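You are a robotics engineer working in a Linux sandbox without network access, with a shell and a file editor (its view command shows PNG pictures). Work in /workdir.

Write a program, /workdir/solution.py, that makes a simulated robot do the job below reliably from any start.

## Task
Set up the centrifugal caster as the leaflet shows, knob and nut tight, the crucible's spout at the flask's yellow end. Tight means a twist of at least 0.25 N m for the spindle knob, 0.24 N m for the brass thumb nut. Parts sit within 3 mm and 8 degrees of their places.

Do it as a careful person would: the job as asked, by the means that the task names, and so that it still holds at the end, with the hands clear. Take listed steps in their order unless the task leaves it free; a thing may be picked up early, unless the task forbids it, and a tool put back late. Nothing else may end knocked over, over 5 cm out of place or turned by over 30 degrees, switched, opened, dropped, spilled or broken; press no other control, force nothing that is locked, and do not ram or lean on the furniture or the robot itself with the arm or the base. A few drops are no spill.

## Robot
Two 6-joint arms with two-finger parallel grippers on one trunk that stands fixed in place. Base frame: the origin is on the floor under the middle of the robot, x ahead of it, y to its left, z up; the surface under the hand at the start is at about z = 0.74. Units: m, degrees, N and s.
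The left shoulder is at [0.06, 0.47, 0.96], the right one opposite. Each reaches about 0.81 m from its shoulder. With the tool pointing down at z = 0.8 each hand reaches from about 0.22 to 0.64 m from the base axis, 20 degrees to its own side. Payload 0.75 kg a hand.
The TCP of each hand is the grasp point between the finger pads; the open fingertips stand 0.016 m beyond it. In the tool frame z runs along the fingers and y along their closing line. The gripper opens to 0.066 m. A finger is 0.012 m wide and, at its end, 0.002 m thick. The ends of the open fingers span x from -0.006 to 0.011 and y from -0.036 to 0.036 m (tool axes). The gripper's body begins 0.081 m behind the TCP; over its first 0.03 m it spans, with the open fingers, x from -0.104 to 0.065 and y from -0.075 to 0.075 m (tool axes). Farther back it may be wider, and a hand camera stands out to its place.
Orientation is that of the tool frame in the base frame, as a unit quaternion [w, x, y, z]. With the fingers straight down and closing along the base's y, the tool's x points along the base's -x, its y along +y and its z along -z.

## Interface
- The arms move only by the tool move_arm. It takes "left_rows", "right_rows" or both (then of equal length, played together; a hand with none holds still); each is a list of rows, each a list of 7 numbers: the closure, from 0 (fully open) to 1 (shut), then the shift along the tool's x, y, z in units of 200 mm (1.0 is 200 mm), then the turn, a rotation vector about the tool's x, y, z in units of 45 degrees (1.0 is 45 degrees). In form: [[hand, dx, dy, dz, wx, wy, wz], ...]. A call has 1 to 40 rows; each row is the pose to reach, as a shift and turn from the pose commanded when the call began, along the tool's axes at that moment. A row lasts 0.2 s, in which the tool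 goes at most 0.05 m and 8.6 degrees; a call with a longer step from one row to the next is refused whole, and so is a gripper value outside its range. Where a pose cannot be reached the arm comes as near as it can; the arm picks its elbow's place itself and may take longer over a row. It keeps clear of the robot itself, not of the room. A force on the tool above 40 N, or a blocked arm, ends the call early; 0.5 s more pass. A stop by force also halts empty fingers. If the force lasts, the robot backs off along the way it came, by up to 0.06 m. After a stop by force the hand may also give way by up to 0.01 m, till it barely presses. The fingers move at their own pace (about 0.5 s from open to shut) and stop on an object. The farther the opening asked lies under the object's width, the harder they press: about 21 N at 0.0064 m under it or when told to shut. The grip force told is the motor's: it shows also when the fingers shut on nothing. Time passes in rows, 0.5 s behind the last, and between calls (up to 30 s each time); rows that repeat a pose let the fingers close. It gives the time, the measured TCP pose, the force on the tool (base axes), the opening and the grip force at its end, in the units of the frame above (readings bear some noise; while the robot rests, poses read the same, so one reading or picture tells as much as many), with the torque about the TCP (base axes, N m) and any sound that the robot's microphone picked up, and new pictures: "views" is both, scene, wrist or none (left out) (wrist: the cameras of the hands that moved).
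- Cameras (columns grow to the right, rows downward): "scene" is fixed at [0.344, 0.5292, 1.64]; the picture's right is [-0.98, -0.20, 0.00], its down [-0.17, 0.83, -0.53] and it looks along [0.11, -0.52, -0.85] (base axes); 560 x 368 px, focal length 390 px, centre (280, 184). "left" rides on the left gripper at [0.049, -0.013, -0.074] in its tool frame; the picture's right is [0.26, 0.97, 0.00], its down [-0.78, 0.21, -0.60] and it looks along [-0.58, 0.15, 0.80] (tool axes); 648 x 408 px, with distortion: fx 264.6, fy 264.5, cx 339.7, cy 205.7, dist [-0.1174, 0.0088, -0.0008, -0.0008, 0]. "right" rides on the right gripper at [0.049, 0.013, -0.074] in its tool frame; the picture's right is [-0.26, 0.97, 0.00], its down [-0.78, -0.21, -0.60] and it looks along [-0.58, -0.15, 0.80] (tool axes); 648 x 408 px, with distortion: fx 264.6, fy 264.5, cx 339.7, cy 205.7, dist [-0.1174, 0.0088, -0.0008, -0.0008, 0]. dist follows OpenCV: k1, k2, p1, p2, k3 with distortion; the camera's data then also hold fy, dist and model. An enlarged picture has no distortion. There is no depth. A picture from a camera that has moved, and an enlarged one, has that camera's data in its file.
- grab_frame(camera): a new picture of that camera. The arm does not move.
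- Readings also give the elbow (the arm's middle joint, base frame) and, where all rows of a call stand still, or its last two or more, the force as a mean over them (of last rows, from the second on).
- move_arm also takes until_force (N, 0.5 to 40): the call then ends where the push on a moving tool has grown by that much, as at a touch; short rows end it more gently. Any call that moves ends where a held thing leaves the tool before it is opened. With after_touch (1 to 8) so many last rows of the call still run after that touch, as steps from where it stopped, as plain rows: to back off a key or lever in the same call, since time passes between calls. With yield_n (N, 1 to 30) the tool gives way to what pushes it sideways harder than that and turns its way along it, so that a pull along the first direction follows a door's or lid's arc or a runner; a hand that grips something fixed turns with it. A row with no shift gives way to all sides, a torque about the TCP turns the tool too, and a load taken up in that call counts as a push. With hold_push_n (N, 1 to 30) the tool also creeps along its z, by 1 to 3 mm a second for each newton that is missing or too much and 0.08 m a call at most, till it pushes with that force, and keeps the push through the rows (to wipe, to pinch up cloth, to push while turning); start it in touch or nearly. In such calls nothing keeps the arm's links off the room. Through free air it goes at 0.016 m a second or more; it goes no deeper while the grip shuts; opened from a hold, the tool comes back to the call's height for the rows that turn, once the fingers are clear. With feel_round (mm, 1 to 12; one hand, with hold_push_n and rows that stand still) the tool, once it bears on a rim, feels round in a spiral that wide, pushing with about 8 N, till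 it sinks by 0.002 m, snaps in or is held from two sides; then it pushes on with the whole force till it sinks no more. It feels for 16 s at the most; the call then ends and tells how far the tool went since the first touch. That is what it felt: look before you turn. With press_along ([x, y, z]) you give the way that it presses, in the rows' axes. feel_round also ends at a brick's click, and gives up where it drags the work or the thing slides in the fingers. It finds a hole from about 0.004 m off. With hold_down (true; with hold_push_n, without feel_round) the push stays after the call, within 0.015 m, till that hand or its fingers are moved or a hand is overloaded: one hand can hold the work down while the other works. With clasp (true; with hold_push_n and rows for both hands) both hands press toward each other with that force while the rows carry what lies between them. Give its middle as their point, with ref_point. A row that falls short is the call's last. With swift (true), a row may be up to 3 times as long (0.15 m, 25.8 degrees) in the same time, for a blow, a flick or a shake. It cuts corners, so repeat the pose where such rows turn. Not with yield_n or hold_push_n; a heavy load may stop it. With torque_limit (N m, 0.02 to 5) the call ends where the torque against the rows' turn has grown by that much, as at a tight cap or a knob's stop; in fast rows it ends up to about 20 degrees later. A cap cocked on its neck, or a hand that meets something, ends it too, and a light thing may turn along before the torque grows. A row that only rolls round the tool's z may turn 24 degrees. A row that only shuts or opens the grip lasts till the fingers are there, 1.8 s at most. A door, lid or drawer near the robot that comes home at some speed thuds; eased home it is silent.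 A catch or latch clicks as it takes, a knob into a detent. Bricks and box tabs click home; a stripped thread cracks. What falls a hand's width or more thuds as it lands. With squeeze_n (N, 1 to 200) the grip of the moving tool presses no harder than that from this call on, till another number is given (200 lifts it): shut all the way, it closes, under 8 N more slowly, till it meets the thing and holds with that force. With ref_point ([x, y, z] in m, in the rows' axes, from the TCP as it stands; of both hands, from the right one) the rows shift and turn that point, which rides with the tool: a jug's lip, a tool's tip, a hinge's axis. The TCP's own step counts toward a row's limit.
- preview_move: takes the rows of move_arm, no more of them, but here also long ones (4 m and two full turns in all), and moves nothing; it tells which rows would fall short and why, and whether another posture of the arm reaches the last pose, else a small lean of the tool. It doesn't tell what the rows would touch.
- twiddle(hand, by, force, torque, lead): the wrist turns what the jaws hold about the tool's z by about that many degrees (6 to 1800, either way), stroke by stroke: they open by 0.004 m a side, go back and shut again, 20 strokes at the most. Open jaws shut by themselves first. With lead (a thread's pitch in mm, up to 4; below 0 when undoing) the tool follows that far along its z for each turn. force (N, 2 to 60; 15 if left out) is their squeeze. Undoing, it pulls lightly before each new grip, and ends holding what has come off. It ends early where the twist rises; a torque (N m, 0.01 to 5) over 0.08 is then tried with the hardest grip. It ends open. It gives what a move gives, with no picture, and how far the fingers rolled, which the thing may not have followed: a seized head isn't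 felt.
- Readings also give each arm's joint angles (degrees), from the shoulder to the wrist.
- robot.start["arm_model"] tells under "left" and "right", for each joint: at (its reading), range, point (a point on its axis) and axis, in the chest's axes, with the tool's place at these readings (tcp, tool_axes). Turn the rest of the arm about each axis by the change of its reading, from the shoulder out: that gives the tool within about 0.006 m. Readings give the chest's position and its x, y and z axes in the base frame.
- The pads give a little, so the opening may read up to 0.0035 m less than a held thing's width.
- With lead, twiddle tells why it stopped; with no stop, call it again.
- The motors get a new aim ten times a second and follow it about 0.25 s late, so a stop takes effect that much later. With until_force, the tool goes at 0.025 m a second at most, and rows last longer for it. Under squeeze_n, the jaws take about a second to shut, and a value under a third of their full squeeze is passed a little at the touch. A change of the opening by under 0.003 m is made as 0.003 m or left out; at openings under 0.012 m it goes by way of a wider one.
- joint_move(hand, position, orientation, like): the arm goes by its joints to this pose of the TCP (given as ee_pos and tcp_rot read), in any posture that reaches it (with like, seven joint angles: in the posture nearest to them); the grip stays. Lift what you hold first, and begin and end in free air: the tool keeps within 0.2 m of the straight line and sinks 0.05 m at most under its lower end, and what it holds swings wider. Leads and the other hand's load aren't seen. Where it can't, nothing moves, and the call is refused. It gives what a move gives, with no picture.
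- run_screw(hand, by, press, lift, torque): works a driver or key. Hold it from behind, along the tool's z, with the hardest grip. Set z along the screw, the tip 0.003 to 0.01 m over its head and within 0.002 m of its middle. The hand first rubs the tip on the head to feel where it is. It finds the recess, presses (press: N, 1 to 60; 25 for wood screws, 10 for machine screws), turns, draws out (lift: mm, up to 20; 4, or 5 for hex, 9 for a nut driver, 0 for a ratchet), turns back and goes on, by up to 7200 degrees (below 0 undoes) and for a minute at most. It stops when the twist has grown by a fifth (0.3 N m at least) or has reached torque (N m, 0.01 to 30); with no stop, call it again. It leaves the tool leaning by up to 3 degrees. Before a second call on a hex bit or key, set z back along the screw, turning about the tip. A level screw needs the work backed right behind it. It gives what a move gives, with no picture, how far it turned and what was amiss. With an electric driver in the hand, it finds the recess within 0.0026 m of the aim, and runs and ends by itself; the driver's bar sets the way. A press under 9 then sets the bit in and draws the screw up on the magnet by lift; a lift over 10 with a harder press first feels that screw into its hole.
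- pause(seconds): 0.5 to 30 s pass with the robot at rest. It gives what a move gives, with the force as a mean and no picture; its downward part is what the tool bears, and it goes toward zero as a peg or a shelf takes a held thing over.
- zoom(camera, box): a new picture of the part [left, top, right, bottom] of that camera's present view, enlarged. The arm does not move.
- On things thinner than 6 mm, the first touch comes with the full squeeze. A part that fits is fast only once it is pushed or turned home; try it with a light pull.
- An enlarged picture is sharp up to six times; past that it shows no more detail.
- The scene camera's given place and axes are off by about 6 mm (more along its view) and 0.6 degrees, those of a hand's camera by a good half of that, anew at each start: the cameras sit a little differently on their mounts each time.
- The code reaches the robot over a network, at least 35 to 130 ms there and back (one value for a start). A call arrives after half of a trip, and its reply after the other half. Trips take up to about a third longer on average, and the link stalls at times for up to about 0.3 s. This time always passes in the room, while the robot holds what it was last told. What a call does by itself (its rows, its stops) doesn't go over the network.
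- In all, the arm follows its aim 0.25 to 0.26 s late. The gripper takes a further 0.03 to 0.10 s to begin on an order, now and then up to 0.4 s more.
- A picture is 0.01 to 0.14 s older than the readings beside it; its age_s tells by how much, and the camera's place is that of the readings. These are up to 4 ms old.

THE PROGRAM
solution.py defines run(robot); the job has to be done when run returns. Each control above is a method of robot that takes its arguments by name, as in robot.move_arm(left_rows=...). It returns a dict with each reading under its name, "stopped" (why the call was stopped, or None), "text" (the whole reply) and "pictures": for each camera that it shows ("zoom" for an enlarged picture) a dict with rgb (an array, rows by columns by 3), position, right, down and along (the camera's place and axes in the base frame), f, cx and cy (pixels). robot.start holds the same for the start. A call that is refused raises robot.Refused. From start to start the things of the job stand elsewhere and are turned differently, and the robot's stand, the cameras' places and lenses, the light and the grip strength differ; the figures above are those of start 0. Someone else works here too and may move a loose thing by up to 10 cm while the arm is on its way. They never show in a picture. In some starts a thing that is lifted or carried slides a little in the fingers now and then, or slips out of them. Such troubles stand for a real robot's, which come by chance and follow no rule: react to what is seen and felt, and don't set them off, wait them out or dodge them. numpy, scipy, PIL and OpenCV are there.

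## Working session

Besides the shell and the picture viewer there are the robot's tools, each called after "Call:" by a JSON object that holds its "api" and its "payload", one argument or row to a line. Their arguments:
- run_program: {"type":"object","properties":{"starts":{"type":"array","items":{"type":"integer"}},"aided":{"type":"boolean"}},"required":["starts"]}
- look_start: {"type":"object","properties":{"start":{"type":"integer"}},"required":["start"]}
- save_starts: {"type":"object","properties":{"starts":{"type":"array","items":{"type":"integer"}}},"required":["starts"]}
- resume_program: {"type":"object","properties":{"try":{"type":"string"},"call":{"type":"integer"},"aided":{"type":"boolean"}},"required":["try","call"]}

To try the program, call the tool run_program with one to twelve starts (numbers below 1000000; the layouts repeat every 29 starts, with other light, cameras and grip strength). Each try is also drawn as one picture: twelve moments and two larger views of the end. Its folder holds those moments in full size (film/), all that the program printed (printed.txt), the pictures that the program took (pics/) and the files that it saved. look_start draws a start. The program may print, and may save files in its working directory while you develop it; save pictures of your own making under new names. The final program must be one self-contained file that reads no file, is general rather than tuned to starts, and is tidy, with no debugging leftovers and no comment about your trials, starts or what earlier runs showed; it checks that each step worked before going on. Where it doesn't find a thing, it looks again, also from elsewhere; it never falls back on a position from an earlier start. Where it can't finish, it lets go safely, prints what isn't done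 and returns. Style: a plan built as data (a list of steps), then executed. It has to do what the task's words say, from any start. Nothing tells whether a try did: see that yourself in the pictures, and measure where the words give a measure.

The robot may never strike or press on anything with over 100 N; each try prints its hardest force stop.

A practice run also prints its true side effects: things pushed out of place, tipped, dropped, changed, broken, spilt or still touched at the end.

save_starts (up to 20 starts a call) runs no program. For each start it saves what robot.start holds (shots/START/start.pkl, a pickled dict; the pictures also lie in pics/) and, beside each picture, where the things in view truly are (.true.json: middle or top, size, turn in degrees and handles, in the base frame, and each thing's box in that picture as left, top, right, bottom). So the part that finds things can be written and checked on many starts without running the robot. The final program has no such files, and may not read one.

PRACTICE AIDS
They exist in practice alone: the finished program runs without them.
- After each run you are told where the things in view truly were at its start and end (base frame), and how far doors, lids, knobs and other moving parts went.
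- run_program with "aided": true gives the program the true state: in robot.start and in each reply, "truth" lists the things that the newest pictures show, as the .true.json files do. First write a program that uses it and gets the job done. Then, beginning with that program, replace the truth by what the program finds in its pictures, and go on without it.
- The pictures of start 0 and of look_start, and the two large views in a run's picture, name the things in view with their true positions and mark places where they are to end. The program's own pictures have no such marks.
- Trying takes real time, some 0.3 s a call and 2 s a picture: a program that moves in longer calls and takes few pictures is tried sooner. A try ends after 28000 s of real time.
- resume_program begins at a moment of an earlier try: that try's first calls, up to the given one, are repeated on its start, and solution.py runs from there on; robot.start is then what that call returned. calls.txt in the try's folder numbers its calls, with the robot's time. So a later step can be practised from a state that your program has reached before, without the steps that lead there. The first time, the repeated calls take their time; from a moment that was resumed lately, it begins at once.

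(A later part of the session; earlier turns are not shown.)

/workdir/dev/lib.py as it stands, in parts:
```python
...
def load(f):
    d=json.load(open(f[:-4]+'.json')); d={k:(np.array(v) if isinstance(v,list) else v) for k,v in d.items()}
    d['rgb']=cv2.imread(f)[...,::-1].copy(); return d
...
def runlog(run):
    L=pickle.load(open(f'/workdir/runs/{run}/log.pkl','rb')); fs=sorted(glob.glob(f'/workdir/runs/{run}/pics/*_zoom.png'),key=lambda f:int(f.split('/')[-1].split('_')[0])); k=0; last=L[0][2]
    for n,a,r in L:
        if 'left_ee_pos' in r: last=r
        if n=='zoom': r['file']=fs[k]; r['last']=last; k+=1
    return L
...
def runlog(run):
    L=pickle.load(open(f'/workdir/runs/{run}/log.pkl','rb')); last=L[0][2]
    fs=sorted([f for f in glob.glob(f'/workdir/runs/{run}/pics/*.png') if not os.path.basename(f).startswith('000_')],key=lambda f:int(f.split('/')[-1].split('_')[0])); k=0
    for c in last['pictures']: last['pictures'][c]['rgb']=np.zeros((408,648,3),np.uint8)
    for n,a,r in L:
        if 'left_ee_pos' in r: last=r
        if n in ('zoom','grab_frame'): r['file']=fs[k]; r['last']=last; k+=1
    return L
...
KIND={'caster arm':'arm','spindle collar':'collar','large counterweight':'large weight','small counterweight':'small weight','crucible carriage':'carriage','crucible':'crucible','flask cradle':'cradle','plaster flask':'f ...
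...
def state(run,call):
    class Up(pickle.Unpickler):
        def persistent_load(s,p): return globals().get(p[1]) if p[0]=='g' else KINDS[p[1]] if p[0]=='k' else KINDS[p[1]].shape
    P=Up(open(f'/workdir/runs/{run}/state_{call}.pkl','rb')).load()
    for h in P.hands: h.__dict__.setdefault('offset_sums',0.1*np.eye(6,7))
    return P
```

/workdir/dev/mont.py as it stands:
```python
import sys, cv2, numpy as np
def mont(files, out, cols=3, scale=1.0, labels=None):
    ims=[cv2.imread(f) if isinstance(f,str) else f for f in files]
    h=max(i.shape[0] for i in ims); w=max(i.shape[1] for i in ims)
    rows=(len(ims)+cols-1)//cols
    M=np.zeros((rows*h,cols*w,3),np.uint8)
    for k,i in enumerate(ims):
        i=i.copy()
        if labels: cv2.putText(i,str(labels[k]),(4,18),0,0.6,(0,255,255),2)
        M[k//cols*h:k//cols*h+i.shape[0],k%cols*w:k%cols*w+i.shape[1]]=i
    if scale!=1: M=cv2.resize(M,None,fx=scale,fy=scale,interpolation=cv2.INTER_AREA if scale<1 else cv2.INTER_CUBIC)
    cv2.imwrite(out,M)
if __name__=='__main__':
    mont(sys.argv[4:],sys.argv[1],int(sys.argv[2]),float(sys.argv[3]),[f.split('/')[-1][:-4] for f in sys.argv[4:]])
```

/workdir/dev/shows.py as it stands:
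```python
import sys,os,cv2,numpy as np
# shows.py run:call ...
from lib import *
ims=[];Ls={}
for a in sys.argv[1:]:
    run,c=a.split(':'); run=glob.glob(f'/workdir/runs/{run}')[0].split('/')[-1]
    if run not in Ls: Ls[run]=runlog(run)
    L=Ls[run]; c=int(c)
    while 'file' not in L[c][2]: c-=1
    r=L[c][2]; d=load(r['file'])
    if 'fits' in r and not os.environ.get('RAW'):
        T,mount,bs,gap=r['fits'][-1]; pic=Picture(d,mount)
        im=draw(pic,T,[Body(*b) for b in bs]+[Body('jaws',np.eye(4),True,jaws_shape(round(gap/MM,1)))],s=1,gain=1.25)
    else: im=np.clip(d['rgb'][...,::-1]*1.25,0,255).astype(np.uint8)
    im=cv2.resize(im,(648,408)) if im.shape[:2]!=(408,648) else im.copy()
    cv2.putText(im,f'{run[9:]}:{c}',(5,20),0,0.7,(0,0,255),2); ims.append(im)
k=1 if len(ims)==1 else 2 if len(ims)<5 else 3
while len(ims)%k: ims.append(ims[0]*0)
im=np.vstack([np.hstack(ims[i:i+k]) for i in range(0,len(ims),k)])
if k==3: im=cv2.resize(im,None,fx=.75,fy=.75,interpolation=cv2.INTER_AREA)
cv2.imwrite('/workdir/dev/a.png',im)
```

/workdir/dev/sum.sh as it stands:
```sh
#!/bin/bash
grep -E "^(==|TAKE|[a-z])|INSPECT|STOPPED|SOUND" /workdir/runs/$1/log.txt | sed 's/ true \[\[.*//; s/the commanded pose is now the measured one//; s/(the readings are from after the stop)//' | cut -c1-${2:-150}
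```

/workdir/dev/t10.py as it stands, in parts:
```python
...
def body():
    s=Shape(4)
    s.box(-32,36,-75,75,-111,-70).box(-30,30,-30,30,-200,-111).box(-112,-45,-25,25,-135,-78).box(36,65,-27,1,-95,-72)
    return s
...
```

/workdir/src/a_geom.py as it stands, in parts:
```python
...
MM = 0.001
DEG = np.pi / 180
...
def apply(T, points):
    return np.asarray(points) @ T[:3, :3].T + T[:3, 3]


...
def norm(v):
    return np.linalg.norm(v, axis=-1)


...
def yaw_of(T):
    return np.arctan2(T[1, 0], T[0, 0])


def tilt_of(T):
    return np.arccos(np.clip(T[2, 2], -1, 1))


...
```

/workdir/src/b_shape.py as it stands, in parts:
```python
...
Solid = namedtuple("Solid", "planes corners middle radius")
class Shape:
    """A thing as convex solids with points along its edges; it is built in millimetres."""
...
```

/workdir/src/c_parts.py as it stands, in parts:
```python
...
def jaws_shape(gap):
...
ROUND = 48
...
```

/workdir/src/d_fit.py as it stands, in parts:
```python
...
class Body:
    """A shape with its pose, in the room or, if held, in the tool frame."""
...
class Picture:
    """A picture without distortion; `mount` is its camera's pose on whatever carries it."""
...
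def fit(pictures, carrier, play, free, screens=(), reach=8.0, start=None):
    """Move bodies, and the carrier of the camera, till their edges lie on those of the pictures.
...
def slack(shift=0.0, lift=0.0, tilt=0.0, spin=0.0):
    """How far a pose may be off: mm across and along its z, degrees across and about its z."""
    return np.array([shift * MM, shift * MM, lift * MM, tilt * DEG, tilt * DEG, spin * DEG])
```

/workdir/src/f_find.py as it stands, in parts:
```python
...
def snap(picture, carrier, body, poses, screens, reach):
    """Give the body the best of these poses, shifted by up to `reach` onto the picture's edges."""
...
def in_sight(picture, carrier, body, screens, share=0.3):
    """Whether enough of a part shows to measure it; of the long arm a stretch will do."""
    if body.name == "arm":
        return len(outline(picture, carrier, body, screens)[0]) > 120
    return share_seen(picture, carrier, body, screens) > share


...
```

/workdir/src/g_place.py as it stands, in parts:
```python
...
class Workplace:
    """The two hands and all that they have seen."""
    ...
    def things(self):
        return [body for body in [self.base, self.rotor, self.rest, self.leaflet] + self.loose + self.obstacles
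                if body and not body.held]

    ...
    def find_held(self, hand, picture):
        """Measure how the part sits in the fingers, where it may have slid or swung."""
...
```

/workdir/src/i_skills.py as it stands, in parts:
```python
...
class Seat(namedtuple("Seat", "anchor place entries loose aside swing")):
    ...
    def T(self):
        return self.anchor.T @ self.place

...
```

View /workdir/dev/a.png

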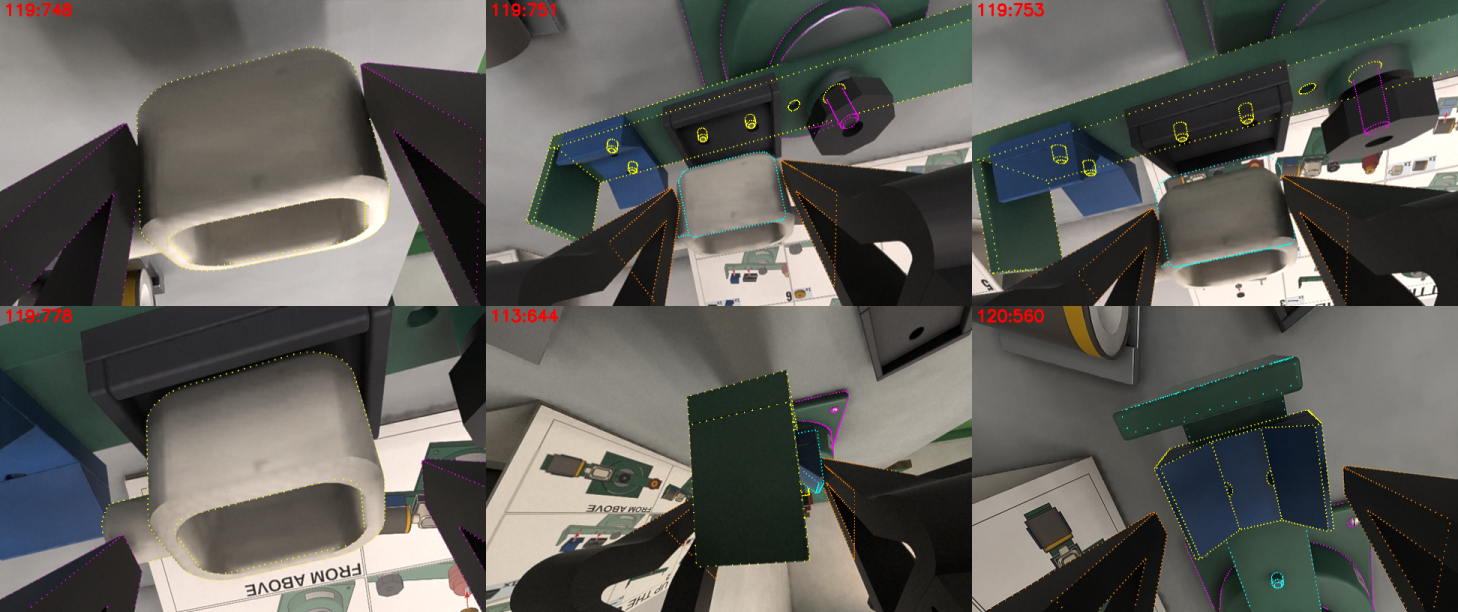

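```bash
cd /workdir/dev; cat > t90.py <<'E'
from lib import *
L=runlog('047_start119'); last=None
for k,(n,a,r) in enumerate(L):
    for t in r.get('truth',[]):
        if t['name']=='caster arm':
            v=(tuple(t['centre']),t['yaw'])
            if v!=last and k>100: print(k,v)
            last=v
P=state('047_start113',664)
for b in P.loose: print(b.name,b.T[:3,3],tilt_of(b.T)/DEG,yaw_of(b.T)/DEG,b.support,b.seen)
E
python3 t90.py; cd ..; dev/sum.sh 047_start119 | head -40; dev/sum.sh 047_start113 | grep -E "TAKE|DONE"; ls runs | sed 's/_.*//' | uniq -c | tail -14 | tr '\n' ' '
```

```text
106 ((0.341, -0.011, 0.773), -89.0)
107 ((0.341, -0.01, 0.794), -89.0)
110 ((0.495, -0.054, 0.907), -106.0)
112 ((0.529, -0.026, 0.891), -106.0)
114 ((0.551, -0.01, 0.879), -106.0)
116 ((0.556, -0.012, 0.836), -88.0)
117 ((0.555, -0.011, 0.835), -88.0)
carriage [ 0.4646 -0.0847  0.74  ] 0.0 117.42552982037363 0.7494824016563147 437
crucible [ 0.4908 -0.2819  0.74  ] 0.0 -41.12956090117836 0.7593360995850622 273
flask [ 0.5775 -0.2488  0.74  ] 0.03982906282034873 -60.05040717218726 0.8005181347150259 386
cradle [ 0.6507 -0.0936  0.753 ] 37.17801524286565 83.05795857269835 0.7592592592592593 129
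== DONE locate base: call 15 t=21.8
== DONE find parts: call 50 t=71.5
TAKE large weight l cost 1.1 w52 lean 32 cant 0 slant 0 at (650.0 129.5 740.0) to (420.0 25.0 740.0)
TAKE carriage r cost 0.8 w50 lean 12 cant 0 slant 0 at (567.0 -205.8 740.0) to (560.0 -275.0 740.0)
== DONE make room for arm: call 85 t=131.8
TAKE arm r cost 6.5 w40 lean 44 cant -4 slant 0 at (337.1 -2.2 740.0) to (549.9 -5.9 802.0)
fit the arm: the arm is not where it was
== RECOVER: call 90 t=142.7
TAKE arm r cost 6.6 w40 lean 44 cant -4 slant 0 at (334.2 -5.0 740.0) to (549.9 -5.9 802.0)
   STOPPED move_arm stopped in row 39 (right hand): the held thing left the tool; 
fit the arm: the right arm stopped: stopped in row 39 (right hand): the held thing left the tool; 
== RECOVER: call 117 t=188.8
  INSPECT arm miss (-1.7 -0.2 -0.8)(0.1 0.3 2.0) sup 0.71
== DONE fit arm: call 124 t=195.2
TAKE collar l cost 1.7 w32 lean 36 cant 0 slant 0 at (342.8 223.0 740.0) to (549.9 -5.9 814.0)
  INSPECT collar miss (-0.5 -0.1 0.8)(0.1 0.1 0.0) sup 0.88
== DONE fit collar: call 152 t=248.4
== DONE square arm: call 152 t=248.4
TAKE knob l cost 2.1 w41 lean 40 cant 0 slant 0 at (392.6 291.3 740.0) to (549.9 -5.9 833.0)
  INSPECT knob miss (-0.4 -0.2 0.6)(0.1 -0.1 -0.2) sup 0.93
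== DONE fit knob: call 178 t=289.6
== DONE tighten knob: call 358 t=573.9
TAKE large weight l cost 0.3 w52 lean 16 cant 0 slant 0 at (471.5 153.1 740.0) to (543.3 114.0 815.0)
  INSPECT large weight miss (-0.1 0.3 0.2)(0.3 0.5 0.0) sup 0.91
== DONE fit large weight: call 387 t=618.1
TAKE large weight l cost 0.2 w52 lean 20 cant 0 slant 0 at (422.0 23.1 740.0) to (545.6 114.5 826.5)
  INSPECT large weight miss (0.8 0.3 -0.0)(-0.0 0.1 -0.0) sup 0.82
== DONE fit large weight: call 413 t=657.4
TAKE small weight l cost 0.2 w40 lean 20 cant 0 slant 0 at (575.2 274.0 740.0) to (545.5 114.5 838.4)
  INSPECT small weight miss (0.5 0.2 0.3)(0.4 0.4 0.0) sup 0.83
== DONE fit small weight: call 440 t=695.2
TAKE nut l cost 0.7 w30 lean 20 cant 0 slant 0 at (318.9 316.7 740.0) to (545.4 114.5 857.6)
  INSPECT nut miss (-0.1 0.0 0.9)(0.3 -0.5 -0.4) sup 0.98
== DONE fit nut: call 465 t=732.3
== DONE tighten nut: call 683 t=1075.7
TAKE cradle r cost 2.5 w56 lean -24 cant 0 slant 0 at (506.5 -392.2 740.0) to (557.5 -147.0 813.5)
  INSPECT cradle miss (0.2 0.4 0.6)(-0.4 0.1 -0.1) sup 0.92
== DONE fit cradle: call 709 t=1122.7
TAKE carriage r cost 2.5 w4 lean 28 cant 0 slant 0 at (561.8 -274.0 740.0) to (552.0 -73.3 814.1)
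  INSPECT carriage miss (-0.5 -0.1 0.6)(-0.2 0.2 0.1) sup 0.85
== DONE locate base: call 15 t=22.1
== DONE find parts: call 40 t=53.0
TAKE flask r cost 4.2 w50 lean 32 cant 0 slant 0 at (656.6 -162.6 746.0) to (580.0 -250.0 740.0)
== DONE make room for arm: call 57 t=86.5
TAKE arm l cost 5.9 w40 lean 40 cant 4 slant 0 at (360.7 14.9 740.0) to (557.5 56.1 802.0)
TAKE arm r cost 5.5 w40 lean 12 cant 0 slant 0 at (340.1 -81.7 740.0) to (360.0 25.0 740.0)
TAKE arm l cost 5.8 w40 lean 40 cant 4 slant 0 at (361.4 26.6 740.0) to (557.5 56.1 802.0)
== DONE fit arm: call 132 t=234.1
TAKE collar l cost 0.9 w32 lean 28 cant 0 slant 0 at (494.1 189.8 740.0) to (557.5 56.1 814.0)
== DONE fit collar: call 160 t=281.8
== DONE square arm: call 170 t=296.6
TAKE knob l cost 1.2 w41 lean 28 cant 0 slant 0 at (411.6 247.5 740.0) to (557.5 56.1 833.0)
== DONE fit knob: call 197 t=336.7
== DONE tighten knob: call 362 t=638.0
TAKE large weight l cost 0.1 w52 lean 20 cant 0 slant 0 at (661.4 300.6 740.0) to (556.5 176.2 814.3)
== DONE fit large weight: call 391 t=683.2
TAKE large weight l cost 0.6 w52 lean 12 cant 0 slant 0 at (338.7 362.2 740.0) to (557.3 175.9 825.9)
== DONE fit large weight: call 417 t=726.2
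TAKE small weight l cost 0.2 w40 lean 16 cant 0 slant 0 at (542.9 251.2 740.0) to (557.9 176.3 838.0)
== DONE fit small weight: call 449 t=777.5
TAKE nut l cost 0.4 w30 lean 12 cant 0 slant 0 at (348.6 239.2 740.0) to (557.1 176.1 857.3)
== DONE fit nut: call 475 t=814.6
== DONE tighten nut: call 617 t=1087.8
TAKE cradle r cost 6.6 w56 lean 48 cant -7 slant 0 at (437.9 121.4 740.0) to (557.1 -86.2 815.2)
     12 034      12 035       1 036       1 037      12 038       1 039       1 040       1 041      12 042       4 043       3 044       4 045      10 046       8 047 
```

```bash
cd /workdir/dev; cat > t91.py <<'E'
import re,glob,numpy as np
from collections import Counter
tot=Counter(); low=Counter()
for f in sorted(glob.glob('/workdir/runs/03[458]_*/log.txt')+glob.glob('/workdir/runs/04[27]_*/log.txt')):
    first=True
    for l in open(f):
        if l.startswith('TAKE'): first=True; w=l.split(' w')[-1].split()[0]
        m=re.match(r'\s+(\d+) (\w) pic\d+ held (.*?) sup ([\d.]+)/(\d+) change \((.*?)\)\((.*?)\) at \((.*?)\) tilt ([\d.]+) true (.*)',l)
        if not m: continue
        d=np.array(m[6].split(),float); a=np.array(m[7].split(),float); name=m[3]
        tot[name]+=1; low[name]+=float(m[4])<=0.75
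        if (np.linalg.norm(d)>2.5 or np.linalg.norm(a)>4):
            print(f.split('/')[-2].replace('_start',':'),m[1],name,'w'+w,'F' if first else '',m[4],'d%.1f a%.1f'%(np.linalg.norm(d),np.linalg.norm(a)),'z',m[8].split()[2],'t',m[9],'|',' '.join(re.findall(r't\d+ z\[[\d.]+',m[10])))
        first=False
print({k:(low[k],tot[k]) for k in tot})
E
python3 t91.py
```

```text
034:69 173 arm w40 F 0.81 d7.3 a2.6 z 761.1 t 2.9 | t3 z[0.76
034:69 218 collar w32  0.94 d0.7 a4.1 z 832.4 t 3.8 | t4 z[0.83
034:71 108 arm w40  0.88 d1.9 a5.2 z 808.6 t 5.2 | t5 z[0.792
034:72 108 arm w40  0.88 d3.1 a7.0 z 810.2 t 7.2 | t7 z[0.787
034:72 642 cradle w40 F 0.87 d3.3 a0.3 z 763.0 t 0.6 | t0 z[0.763
034:73 184 knob w41  0.93 d0.9 a5.0 z 833.9 t 0.2 | t0 z[0.833
034:74 579 cradle w56 F 0.92 d15.9 a0.2 z 742.5 t 0.4 | t0 z[0.743
034:75 772 crucible w53  0.75 d3.2 a8.1 z 858.4 t 1.2 | t1 z[0.858
034:75 774 crucible w53  0.90 d2.6 a7.5 z 848.2 t 0.5 | t0 z[0.848
034:75 784 crucible w53  0.74 d6.1 a11.8 z 826.0 t 10.5 | t2 z[0.823
034:75 786 crucible w53  0.66 d4.1 a2.2 z 821.4 t 1.5 | t9 z[0.822
034:75 790 crucible w53  0.51 d5.5 a9.0 z 828.6 t 9.3 | t10 z[0.825
034:75 792 crucible w53  0.78 d2.2 a9.2 z 830.3 t 1.6 | t1 z[0.83
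034:76 96 arm w40  0.90 d10.2 a21.8 z 861.6 t 21.5 | t21 z[0.806
034:76 100 arm w40  0.91 d3.9 a0.2 z 843.0 t 0.2 | t0 z[0.843
034:77 128 arm w40  0.89 d3.8 a5.1 z 805.3 t 5.5 | t5 z[0.802
034:77 137 arm w40  0.77 d2.5 a1.6 z 807.9 t 6.8 | t7 z[0.791
034:77 140 arm w40  0.93 d3.9 a2.1 z 810.4 t 10.4 | t10 z[0.784
034:77 205 knob w41  0.86 d1.9 a5.5 z 834.3 t 0.6 | t1 z[0.833
034:78 76 carriage w4 F 0.91 d3.0 a1.5 z 751.3 t 1.6 | t1 z[0.75
034:78 108 arm w40  0.86 d4.0 a0.4 z 811.3 t 0.2 | t1 z[0.81
034:78 114 arm w40  0.93 d1.3 a5.3 z 808.1 t 5.0 | t5 z[0.793
034:78 136 collar w32  0.98 d3.7 a0.9 z 864.4 t 0.8 | t1 z[0.864
034:78 142 collar w32  0.95 d1.1 a4.0 z 831.3 t 3.4 | t3 z[0.83
034:78 686 crucible w53  0.81 d5.2 a4.9 z 859.4 t 4.8 | t5 z[0.857
034:78 688 crucible w53  0.79 d3.7 a1.1 z 846.4 t 0.3 | t0 z[0.846
034:79 67 carriage w50 F 0.75 d2.8 a0.4 z 757.0 t 0.5 | t0 z[0.757
034:79 182 knob w41 F 0.99 d4.0 a1.3 z 756.7 t 1.1 | t1 z[0.756
034:80 151 knob w41  0.91 d0.3 a5.6 z 833.7 t 0.4 | t0 z[0.833
034:81 155 collar w32  0.94 d2.7 a0.5 z 829.0 t 0.3 | t0 z[0.829
034:81 180 knob w41  0.87 d0.5 a4.9 z 833.6 t 0.2 | t0 z[0.833
035:77 97 arm w40  0.89 d3.5 a5.5 z 828.7 t 5.7 | t6 z[0.819
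035:77 105 arm w40  0.91 d4.0 a3.3 z 816.8 t 11.2 | t11 z[0.786
035:77 109 arm w40  0.88 d5.1 a0.6 z 816.2 t 11.9 | t11 z[0.788
035:77 113 arm w40  0.87 d3.0 a0.4 z 817.2 t 14.2 | t13 z[0.785
035:77 117 arm w40  0.92 d4.5 a1.5 z 816.2 t 13.4 | t12 z[0.787
035:77 121 arm w40  0.92 d4.8 a2.0 z 816.3 t 14.7 | t13 z[0.789
035:77 125 arm w40  0.95 d4.3 a0.4 z 816.9 t 15.4 | t14 z[0.785
035:77 178 knob w41  0.87 d0.2 a6.0 z 834.1 t 0.4 | t1 z[0.833
035:82 155 knob w41  0.91 d0.9 a5.7 z 834.2 t 1.3 | t1 z[0.833
035:83 123 arm w40  0.94 d1.8 a5.1 z 836.4 t 5.0 | t5 z[0.82
035:83 692 flask w50  0.81 d2.9 a1.2 z 827.0 t 1.0 | t90 z[0.821
035:83 694 flask w50  0.92 d3.2 a1.4 z 825.2 t 1.5 | t89 z[0.82
035:83 696 flask w50  0.81 d2.8 a2.0 z 826.5 t 1.8 | t90 z[0.821
035:83 698 flask w50  0.91 d2.5 a1.3 z 825.3 t 1.3 | t90 z[0.82
035:83 700 flask w50  0.81 d3.4 a2.7 z 826.8 t 2.9 | t90 z[0.821
035:84 97 arm w40  0.91 d2.9 a7.1 z 808.9 t 6.7 | t6 z[0.789
035:84 99 arm w40  0.93 d2.4 a5.2 z 806.7 t 4.3 | t4 z[0.795
035:84 661 flask w50  0.71 d2.9 a1.6 z 826.9 t 1.6 | t90 z[0.822
035:84 663 flask w50  0.85 d2.8 a1.5 z 826.0 t 0.9 | t89 z[0.821
035:85 135 arm w40  0.93 d2.5 a5.9 z 807.6 t 5.7 | t5 z[0.789
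035:85 186 knob w41  0.93 d0.4 a4.5 z 833.5 t 0.3 | t0 z[0.833
035:86 128 arm w40 F 0.88 d4.5 a0.8 z 762.5 t 0.3 | t0 z[0.761
035:86 143 arm w40  0.89 d1.2 a4.2 z 806.8 t 4.1 | t4 z[0.794
035:87 79 arm w40  0.93 d2.8 a6.0 z 809.7 t 5.6 | t5 z[0.791
035:87 657 flask w50 F 0.80 d3.9 a1.5 z 762.0 t 1.6 | t91 z[0.756
035:89 101 arm w40  0.86 d4.7 a10.4 z 822.9 t 10.5 | t10 z[0.789
035:89 183 knob w41  0.89 d0.9 a4.4 z 833.4 t 0.3 | t0 z[0.833
035:90 104 arm w40  0.93 d1.9 a5.5 z 839.9 t 7.8 | t8 z[0.817
035:90 108 arm w40  0.93 d2.2 a4.8 z 840.1 t 7.0 | t7 z[0.819
035:90 114 arm w40  0.88 d12.6 a29.3 z 836.0 t 29.5 | t29 z[0.748
035:90 116 arm w40  0.89 d4.6 a7.0 z 832.3 t 25.6 | t26 z[0.755
035:90 118 arm w40  0.95 d2.7 a5.3 z 832.3 t 27.6 | t28 z[0.757
035:91 71 arm w40 F 0.89 d2.1 a4.1 z 758.0 t 4.0 | t4 z[0.756
035:91 156 knob w41  0.93 d0.8 a4.6 z 835.0 t 4.3 | t4 z[0.832
035:97 128 arm w40  0.91 d2.6 a8.1 z 838.6 t 7.1 | t7 z[0.822
038:106 114 arm w40  0.87 d2.8 a5.2 z 819.1 t 7.1 | t7 z[0.811
038:106 123 arm w40  0.85 d2.6 a4.9 z 804.7 t 6.1 | t6 z[0.802
038:106 141 arm w40  0.86 d3.0 a1.1 z 809.3 t 10.2 | t10 z[0.784
038:106 144 arm w40  0.84 d2.9 a1.3 z 809.0 t 9.7 | t9 z[0.788
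038:106 197 knob w41  0.80 d1.5 a4.7 z 834.5 t 1.0 | t1 z[0.833
038:126 130 arm w40  0.85 d3.3 a5.9 z 832.2 t 6.7 | t7 z[0.817
038:126 142 arm w40  0.79 d3.0 a9.7 z 808.2 t 9.1 | t8 z[0.788
038:126 741 crucible w53  0.77 d4.5 a9.9 z 859.7 t 3.5 | t0 z[0.86
038:126 743 crucible w53  0.63 d1.9 a6.7 z 850.1 t 12.6 | t8 z[0.846
038:126 745 crucible w53  0.84 d1.4 a10.6 z 835.2 t 9.0 | t8 z[0.828
038:126 749 crucible w53  0.90 d2.8 a2.2 z 832.1 t 2.0 | t3 z[0.831
038:126 751 crucible w53  0.86 d0.6 a4.8 z 824.0 t 2.2 | t1 z[0.823
038:77 114 arm w40  0.92 d4.6 a4.3 z 817.1 t 11.7 | t11 z[0.784
038:77 118 arm w40  0.88 d4.4 a1.3 z 816.9 t 13.0 | t12 z[0.786
038:77 146 collar w32  0.94 d2.6 a0.9 z 827.9 t 1.7 | t2 z[0.826
038:77 171 knob w41  0.87 d0.2 a4.6 z 834.0 t 0.6 | t0 z[0.833
038:85 125 arm w40  0.99 d2.5 a5.7 z 809.0 t 5.1 | t4 z[0.792
038:85 129 arm w40  0.84 d2.3 a5.3 z 809.9 t 4.6 | t4 z[0.793
038:85 182 knob w41  0.90 d0.8 a4.7 z 833.4 t 0.3 | t0 z[0.833
038:85 743 flask w50  0.82 d3.4 a0.9 z 892.1 t 1.3 | t90 z[0.891
038:87 616 crucible w38  0.69 d1.8 a5.1 z 825.9 t 4.8 | t5 z[0.822
038:88 364 large weight w52  0.85 d0.2 a9.0 z 859.3 t 8.7 | t0 z[0.74 t9 z[0.854
038:89 155 knob w41  0.86 d0.4 a5.1 z 833.5 t 0.8 | t0 z[0.833
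038:90 110 arm w40  0.94 d3.9 a9.4 z 839.1 t 10.8 | t11 z[0.806
038:90 114 arm w40  0.95 d2.8 a0.2 z 832.2 t 0.5 | t1 z[0.832
038:90 510 nut w30 F 0.96 d4.0 a0.4 z 756.7 t 0.4 | t0 z[0.757
038:90 805 flask w50  0.85 d6.8 a0.5 z 889.7 t 0.3 | t91 z[0.886
038:90 811 flask w50  0.90 d3.6 a0.8 z 869.3 t 1.2 | t91 z[0.864
038:92 64 arm w40  0.95 d3.4 a9.2 z 839.1 t 8.0 | t8 z[0.813
038:92 68 arm w40  0.91 d4.9 a10.5 z 809.3 t 8.0 | t8 z[0.79
038:92 593 crucible w38 F 0.84 d18.1 a0.4 z 742.0 t 0.2 | t0 z[0.742
038:93 109 arm w40  0.80 d2.2 a4.5 z 808.2 t 4.2 | t5 z[0.793
038:97 127 arm w40  0.93 d3.3 a9.8 z 837.5 t 8.8 | t8 z[0.814
038:97 255 arm w40  0.86 d2.3 a5.0 z 807.6 t 7.5 | t7 z[0.803
038:97 938 flask w50  0.91 d6.4 a9.9 z 823.1 t 7.9 | t90 z[0.823
038:97 940 flask w50  0.90 d6.5 a8.3 z 829.8 t 6.7 | t83 z[0.825
042:100 108 arm w40  0.89 d2.4 a6.0 z 809.2 t 5.9 | t6 z[0.79
042:102 108 arm w40  0.81 d3.6 a8.0 z 812.0 t 8.3 | t8 z[0.784
042:102 112 arm w40  0.76 d1.9 a4.1 z 806.4 t 4.9 | t5 z[0.79
042:102 169 knob w41  0.94 d0.8 a6.4 z 833.9 t 0.6 | t1 z[0.833
042:102 712 cradle w56  0.94 d3.2 a0.3 z 849.9 t 0.6 | t1 z[0.85
042:104 173 arm w40  0.89 d1.5 a4.2 z 839.0 t 3.8 | t4 z[0.829
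042:104 177 arm w40  0.89 d2.7 a4.8 z 833.6 t 4.4 | t4 z[0.822
042:104 240 knob w41  0.89 d0.9 a5.2 z 833.5 t 0.3 | t0 z[0.833
042:105 96 arm w40  0.85 d2.8 a5.8 z 809.4 t 6.6 | t7 z[0.787
042:105 164 knob w41  0.89 d0.4 a5.0 z 833.3 t 0.3 | t0 z[0.833
042:105 344 large weight w52  0.88 d0.6 a4.7 z 861.5 t 5.3 | t0 z[0.814 t5 z[0.858
042:105 397 nut w30  0.99 d1.4 a5.7 z 861.6 t 6.0 | t5 z[0.858
042:107 73 carriage w4  0.72 d6.8 a5.0 z 749.1 t 5.0 | t5 z[0.746
042:107 750 crucible w53  0.69 d3.2 a10.1 z 822.2 t 10.4 | t1 z[0.824
042:107 752 crucible w53  0.74 d3.0 a9.4 z 824.9 t 9.2 | t10 z[0.823
042:107 756 crucible w53  0.65 d5.0 a9.7 z 820.9 t 9.7 | t1 z[0.822
042:107 758 crucible w53  0.71 d4.8 a9.2 z 825.7 t 8.9 | t9 z[0.822
042:94 662 crucible w38  0.77 d2.1 a5.8 z 828.3 t 5.2 | t6 z[0.824
042:95 119 arm w40  0.90 d2.3 a5.5 z 808.3 t 5.5 | t5 z[0.79
042:96 137 arm w40  0.93 d3.7 a8.2 z 839.9 t 9.7 | t10 z[0.81
042:96 454 large weight w52  0.82 d0.9 a9.0 z 861.6 t 9.1 | t9 z[0.855 t0 z[0.814
042:98 143 arm w40  0.88 d4.0 a2.0 z 867.6 t 2.6 | t3 z[0.865
042:98 157 arm w40  0.88 d4.0 a7.8 z 812.7 t 7.6 | t8 z[0.787
042:98 159 arm w40  0.81 d3.0 a4.1 z 830.7 t 3.6 | t4 z[0.822
042:98 161 arm w40  0.91 d2.5 a1.3 z 803.8 t 0.6 | t0 z[0.803
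042:99 54 small weight w40  0.88 d4.1 a0.9 z 756.0 t 0.9 | t1 z[0.755
042:99 71 carriage w50 F 0.75 d3.1 a0.3 z 757.4 t 0.5 | t1 z[0.757
042:99 695 crucible w38  0.76 d2.8 a7.4 z 828.1 t 7.3 | t7 z[0.824
047:113 111 arm w40  0.89 d2.4 a4.5 z 834.7 t 6.5 | t6 z[0.819
047:113 121 arm w40  0.93 d2.4 a5.9 z 809.4 t 5.6 | t5 z[0.792
047:113 125 arm w40  0.97 d3.5 a8.2 z 809.9 t 8.1 | t8 z[0.783
047:115 86 arm w40 F 0.88 d4.7 a0.8 z 760.8 t 0.5 | t0 z[0.759
047:118 104 arm w40  0.93 d2.8 a6.5 z 814.4 t 7.3 | t7 z[0.791
047:118 108 arm w40  0.85 d2.7 a6.1 z 807.8 t 6.2 | t6 z[0.787
047:119 428 small weight w40  0.88 d5.5 a1.7 z 892.9 t 1.3 | t1 z[0.892
047:119 454 nut w30  0.98 d2.7 a0.4 z 893.9 t 0.4 | t0 z[0.893
047:119 751 crucible w53  0.71 d10.0 a25.2 z 850.4 t 25.0 | t2 z[0.859
047:119 753 crucible w53  0.62 d10.1 a1.4 z 843.1 t 0.7 | t24 z[0.845
047:119 759 crucible w53  0.62 d4.4 a0.6 z 822.2 t 1.2 | t24 z[0.823
047:119 761 crucible w53  0.62 d4.5 a0.6 z 822.0 t 0.6 | t24 z[0.822
047:119 873 flask w50  0.95 d4.2 a2.8 z 892.9 t 3.1 | t88 z[0.892
047:119 879 flask w50  0.98 d1.9 a4.2 z 861.5 t 4.5 | t89 z[0.858
047:121 61 arm w40 F 0.85 d5.7 a0.6 z 759.2 t 0.5 | t0 z[0.758
047:121 727 flask w50  0.85 d3.1 a6.3 z 864.5 t 5.5 | t91 z[0.862
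047:122 159 knob w41  0.86 d0.4 a4.6 z 833.6 t 0.4 | t0 z[0.833
047:122 717 flask w50  0.84 d2.6 a2.8 z 825.3 t 2.3 | t90 z[0.823
{'cradle': (0, 332), 'carriage': (79, 308), 'collar': (0, 297), 'crucible': (150, 375), 'arm': (0, 594), 'knob': (0, 276), 'large weight': (0, 595), 'small weight': (6, 306), 'nut': (0, 271), 'flask': (9, 504)}
```

```bash
cd /workdir/dev; python3 shows.py 042_start107:746 042_start107:750 038_start126:738 034_start75:774; cp a.png b.png; RAW=1 python3 shows.py 047_start119:748 047_start119:778; python3 -c "
import cv2,numpy as np
cv2.imwrite('a.png',np.vstack([cv2.imread('a.png'),cv2.imread('b.png')]))"
```

```text
(no output)
```

View /workdir/dev/a.png

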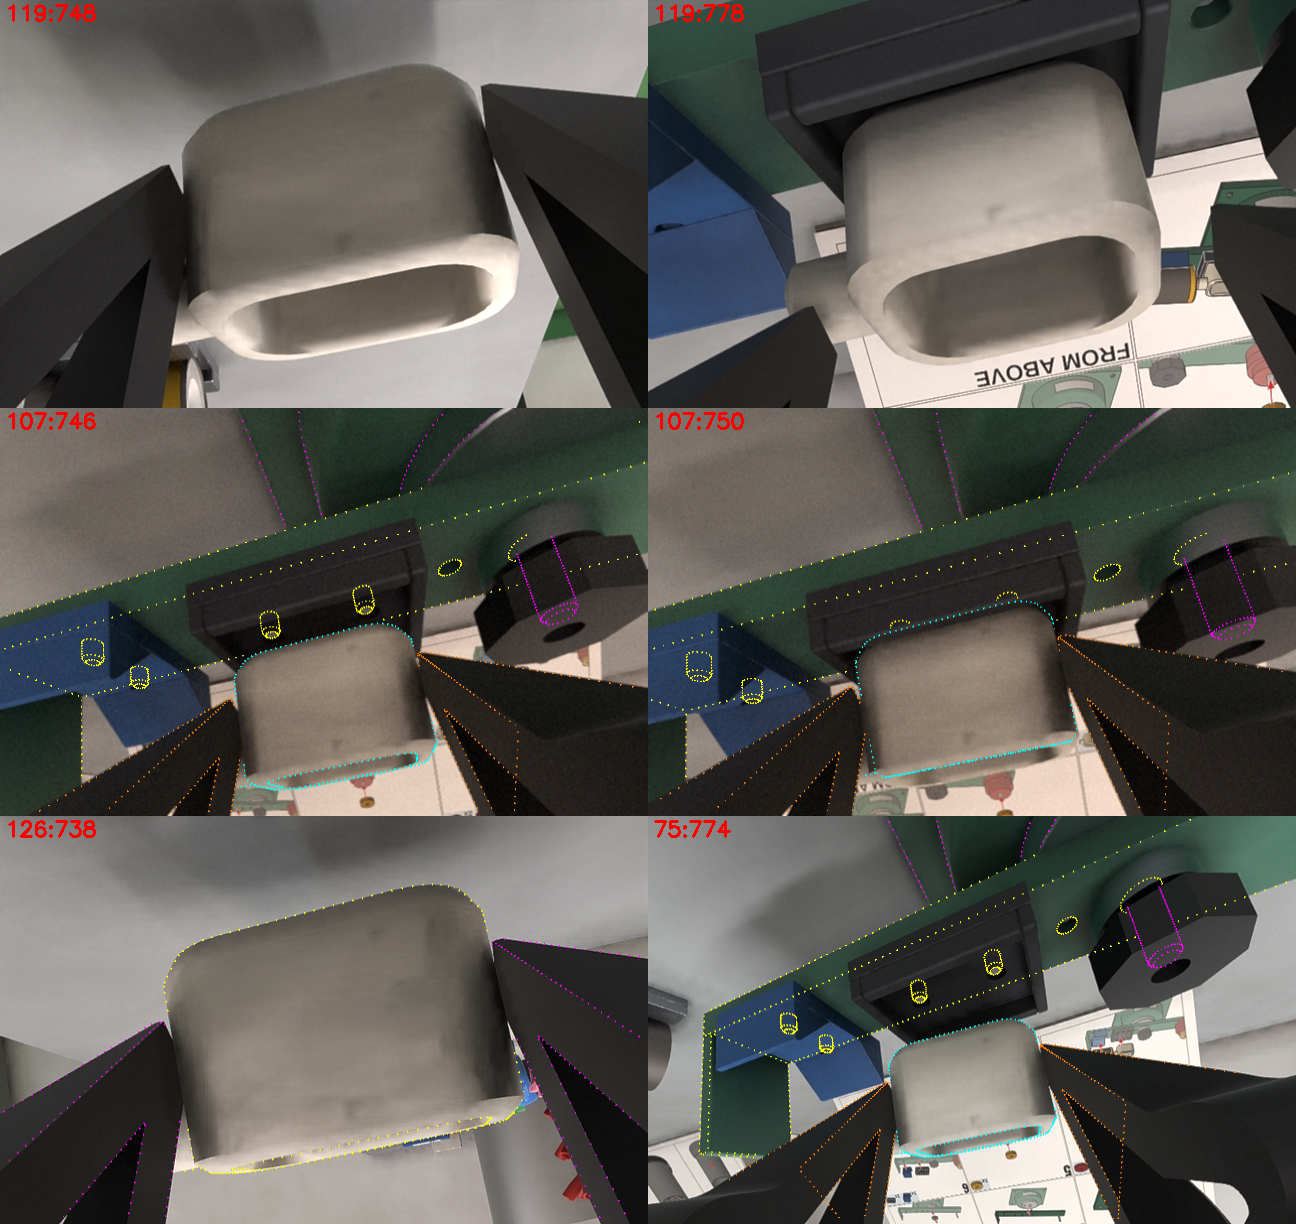

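```bash
cd /workdir/dev; cat > t92.py <<'E'
# collect held sequences
from lib import *
import re
out=[]
for d in sorted(glob.glob('/workdir/runs/03[458]_*')+glob.glob('/workdir/runs/04[27]_*')):
    run=d.split('/')[-1]
    try: L=runlog(run)
    except Exception as e: print(run,e); continue
    states=sorted(int(f.split('_')[-1][:-4]) for f in glob.glob(d+'/state_*.pkl'))
    seqs=[]
    for l in open(d+'/log.txt'):
        if l.startswith('TAKE'): seqs.append(dict(run=run,w=l.split(' w')[-1].split()[0],items=[],hard=False))
        m=re.match(r'\s+(\d+) (\w) pic\d+ held (.*?) sup ([\d.]+)/(\d+) change \((.*?)\)\((.*?)\)',l)
        if not m or not seqs: continue
        c=int(m[1]); r=L[c][2]; f=[f for f in r['fits'] if len(f[2])==1 and f[2][0][2]][0]; name=m[3]
        tr=[t for t in r.get('truth',[]) if KIND.get(t['name'])==name]
        if not tr: continue
        at=(f[0]@f[2][0][1])[:3,3]; t=min(tr,key=lambda t:norm(np.array(t['centre'])-at))
        s=seqs[-1]; s['name']=name; s['items'].append((c,r['file'],f[0],f[1],f[2][0][1],f[3],t))
        s['hard']|=float(m[4])<=0.77 or norm(np.array(m[6].split(),float))>2.5 or norm(np.array(m[7].split(),float))>4
    for s in seqs:
        if len(s['items'])>1 and s['hard']:
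            try: P=state(run,max(k for k in states if k<s['items'][0][0]))
            except Exception as e: print(run,e); continue
            s['things']=[(b.name,b.T,[tuple(x) for x in b.shape.solids]) for b in (P.base,P.rotor) if b]
            out.append(s)
pickle.dump(out,open('held.pkl','wb')); print(Counter(s['name'] for s in out),sum(len(s['items']) for s in out))
E
time python3 t92.py
cat > t93.py <<'E'
from lib import *
import lib
from multiprocessing import Pool
cv2.setNumThreads(1)
S=pickle.load(open('held.pkl','rb'))
names=sys.argv[1].split(',')
S=[s for s in S if names==['all'] or s['name'] in names]
def mk(base,margin):
    def settle(picture, carrier, body, groups, screens, reach):
        results = []
        for poses in [None] + groups:
            if poses: snap(picture, carrier, body, poses, screens, reach)
            for span in (20, 8) if poses else (8, 20, 8):
                fit([picture], carrier, slack(), {body: slack(2, 2, 3, 3 * (body.kind.symmetry < ROUND))}, screens, span)
                sup=body.support * in_sight(picture, carrier, body, screens)
                results.append(((sup+margin*(not results)-base)*body.seen,sup, body.T))
                if sup > 0.85 and span < 20: break
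            _,body.support, body.T = max(results, key=itemgetter(0))
            if body.support > 0.75: return
    return settle
def mk2(margin):
    def settle(picture, carrier, body, groups, screens, reach):
        results = []
        for poses in [None] + groups:
            if poses: snap(picture, carrier, body, poses, screens, reach)
            for span in (20, 8) if poses else (8, 20, 8):
                fit([picture], carrier, slack(), {body: slack(2, 2, 3, 3 * (body.kind.symmetry < ROUND))}, screens, span)
                sup=body.support * in_sight(picture, carrier, body, screens)
                results.append((sup+margin*(not results),sup, body.T))
                if sup > 0.85 and span < 20: break
            _,body.support, body.T = max(results, key=itemgetter(0))
            if body.support > 0.75: return
    return settle
V={'src':lib.settle}
for v in sys.argv[2:]: V[v]=eval(v) if v!='src' else V['src']
def one(a):
    v,k=a; s=S[k]; lib.settle=V[v]; things=[]
    for n,T,sol in s['things']:
        sh=Shape(); sh.solids=[Solid(*x) for x in sol]; things.append(Body(n,T,shape=sh))
    part=Body(s['name'],s['items'][0][4],True); res=[]
    for c,f,T,mount,_,gap,t in s['items'][1:]:
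        jaws=Body('jaws',np.eye(4),True,jaws_shape(round(gap/MM,1)))
        hand=NS(held=part,T=T,holds=lambda:True); P=NS(screens=lambda h:[jaws,part]+things); ok=True
        try: Workplace.find_held(P,hand,Picture(load(f),mount))
        except Trouble: ok=False
        W=T@part.T; et=0 if s['name']=='flask' else tilt_of(W)/DEG-t['tilt']
        res.append((s['run'],c,s['name'],s['w'],ok,round(part.support,2),round(et,1),round((apply(W,part.shape.corners)[:,2].max()-t['foot_top_z'][1])*1e3,1)))
    return res
for v in sys.argv[2:]:
    t0=time.time()
    with Pool(2) as p: R=sum(p.map(one,[(v,k) for k in range(len(S))],1),[])
    bad=[r for r in R if not r[4] or abs(r[6])>3.5 or abs(r[7])>4.5]
    print(v,len(R),'bad',len(bad),'rms tilt %.2f z %.2f'%tuple(np.sqrt(np.mean([[r[6]**2,r[7]**2] for r in R],0))),'%.0fs'%(time.time()-t0))
    print('   ',' '.join(f'{r[0][:3]}:{r[0][9:]}:{r[1]}({r[2][:4]} {r[5]} t{r[6]} z{r[7]})' for r in bad[:14]))
E
OMP_NUM_THREADS=1 OPENBLAS_NUM_THREADS=1 timeout 550 python3 t93.py crucible src 'mk(0.3,0.05)' 'mk2(0.12)'
```

```text
Counter({'carriage': 53, 'crucible': 47, 'arm': 38, 'knob': 18, 'flask': 18, 'small weight': 9, 'large weight': 6, 'collar': 4, 'cradle': 4, 'nut': 3}) 1319
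src 282 bad 13 rms tilt 4.03 z 2.12 31s
    034:75:788(cruc 0.71 t-9.4 z-5.0) 034:75:790(cruc 0.71 t-9.6 z-5.7) 035:77:843(cruc 0.75 t17.6 z-2.2) 038:126:743(cruc 0.63 t4.6 z0.2) 042:107:756(cruc 0.68 t8.7 z0.4) 042:107:762(cruc 0.69 t10.1 z-0.3) 047:119:751(cruc 0.71 t23.0 z-6.3) 047:119:753(cruc 0.62 t-23.3 z-14.6) 047:119:755(cruc 0.65 t-22.9 z-12.9) 047:119:757(cruc 0.59 t-23.8 z-12.8) 047:119:759(cruc 0.62 t-22.9 z-12.3) 047:119:761(cruc 0.61 t-23.4 z-12.8) 047:119:763(cruc 0.6 t-23.5 z-12.2)
mk(0.3,0.05) 282 bad 16 rms tilt 4.11 z 2.15 34s
    034:75:788(cruc 0.71 t-9.4 z-5.0) 034:75:790(cruc 0.72 t-9.6 z-5.7) 035:77:843(cruc 0.75 t17.6 z-2.2) 035:85:699(cruc 0.68 t11.4 z-0.1) 035:85:701(cruc 0.65 t10.4 z-0.1) 038:126:741(cruc 0.74 t3.7 z1.3) 038:126:743(cruc 0.62 t4.7 z0.2) 038:97:877(cruc 0.78 t6.3 z2.7) 038:97:879(cruc 0.73 t8.9 z3.9) 047:119:751(cruc 0.71 t23.0 z-6.3) 047:119:753(cruc 0.62 t-23.3 z-14.6) 047:119:755(cruc 0.62 t-22.8 z-12.9) 047:119:757(cruc 0.58 t-23.8 z-12.8) 047:119:759(cruc 0.58 t-23.3 z-12.5)
mk2(0.12) 282 bad 5 rms tilt 2.26 z 1.40 36s
    034:75:788(cruc 0.71 t-9.4 z-5.0) 034:75:790(cruc 0.65 t-9.5 z-5.7) 038:126:741(cruc 0.87 t7.1 z-0.1) 047:119:761(cruc 0.64 t-23.4 z-12.8) 047:119:763(cruc 0.57 t-23.4 z-12.2)
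real	0m12.761s
user	0m9.029s
sys	0m2.693s
```

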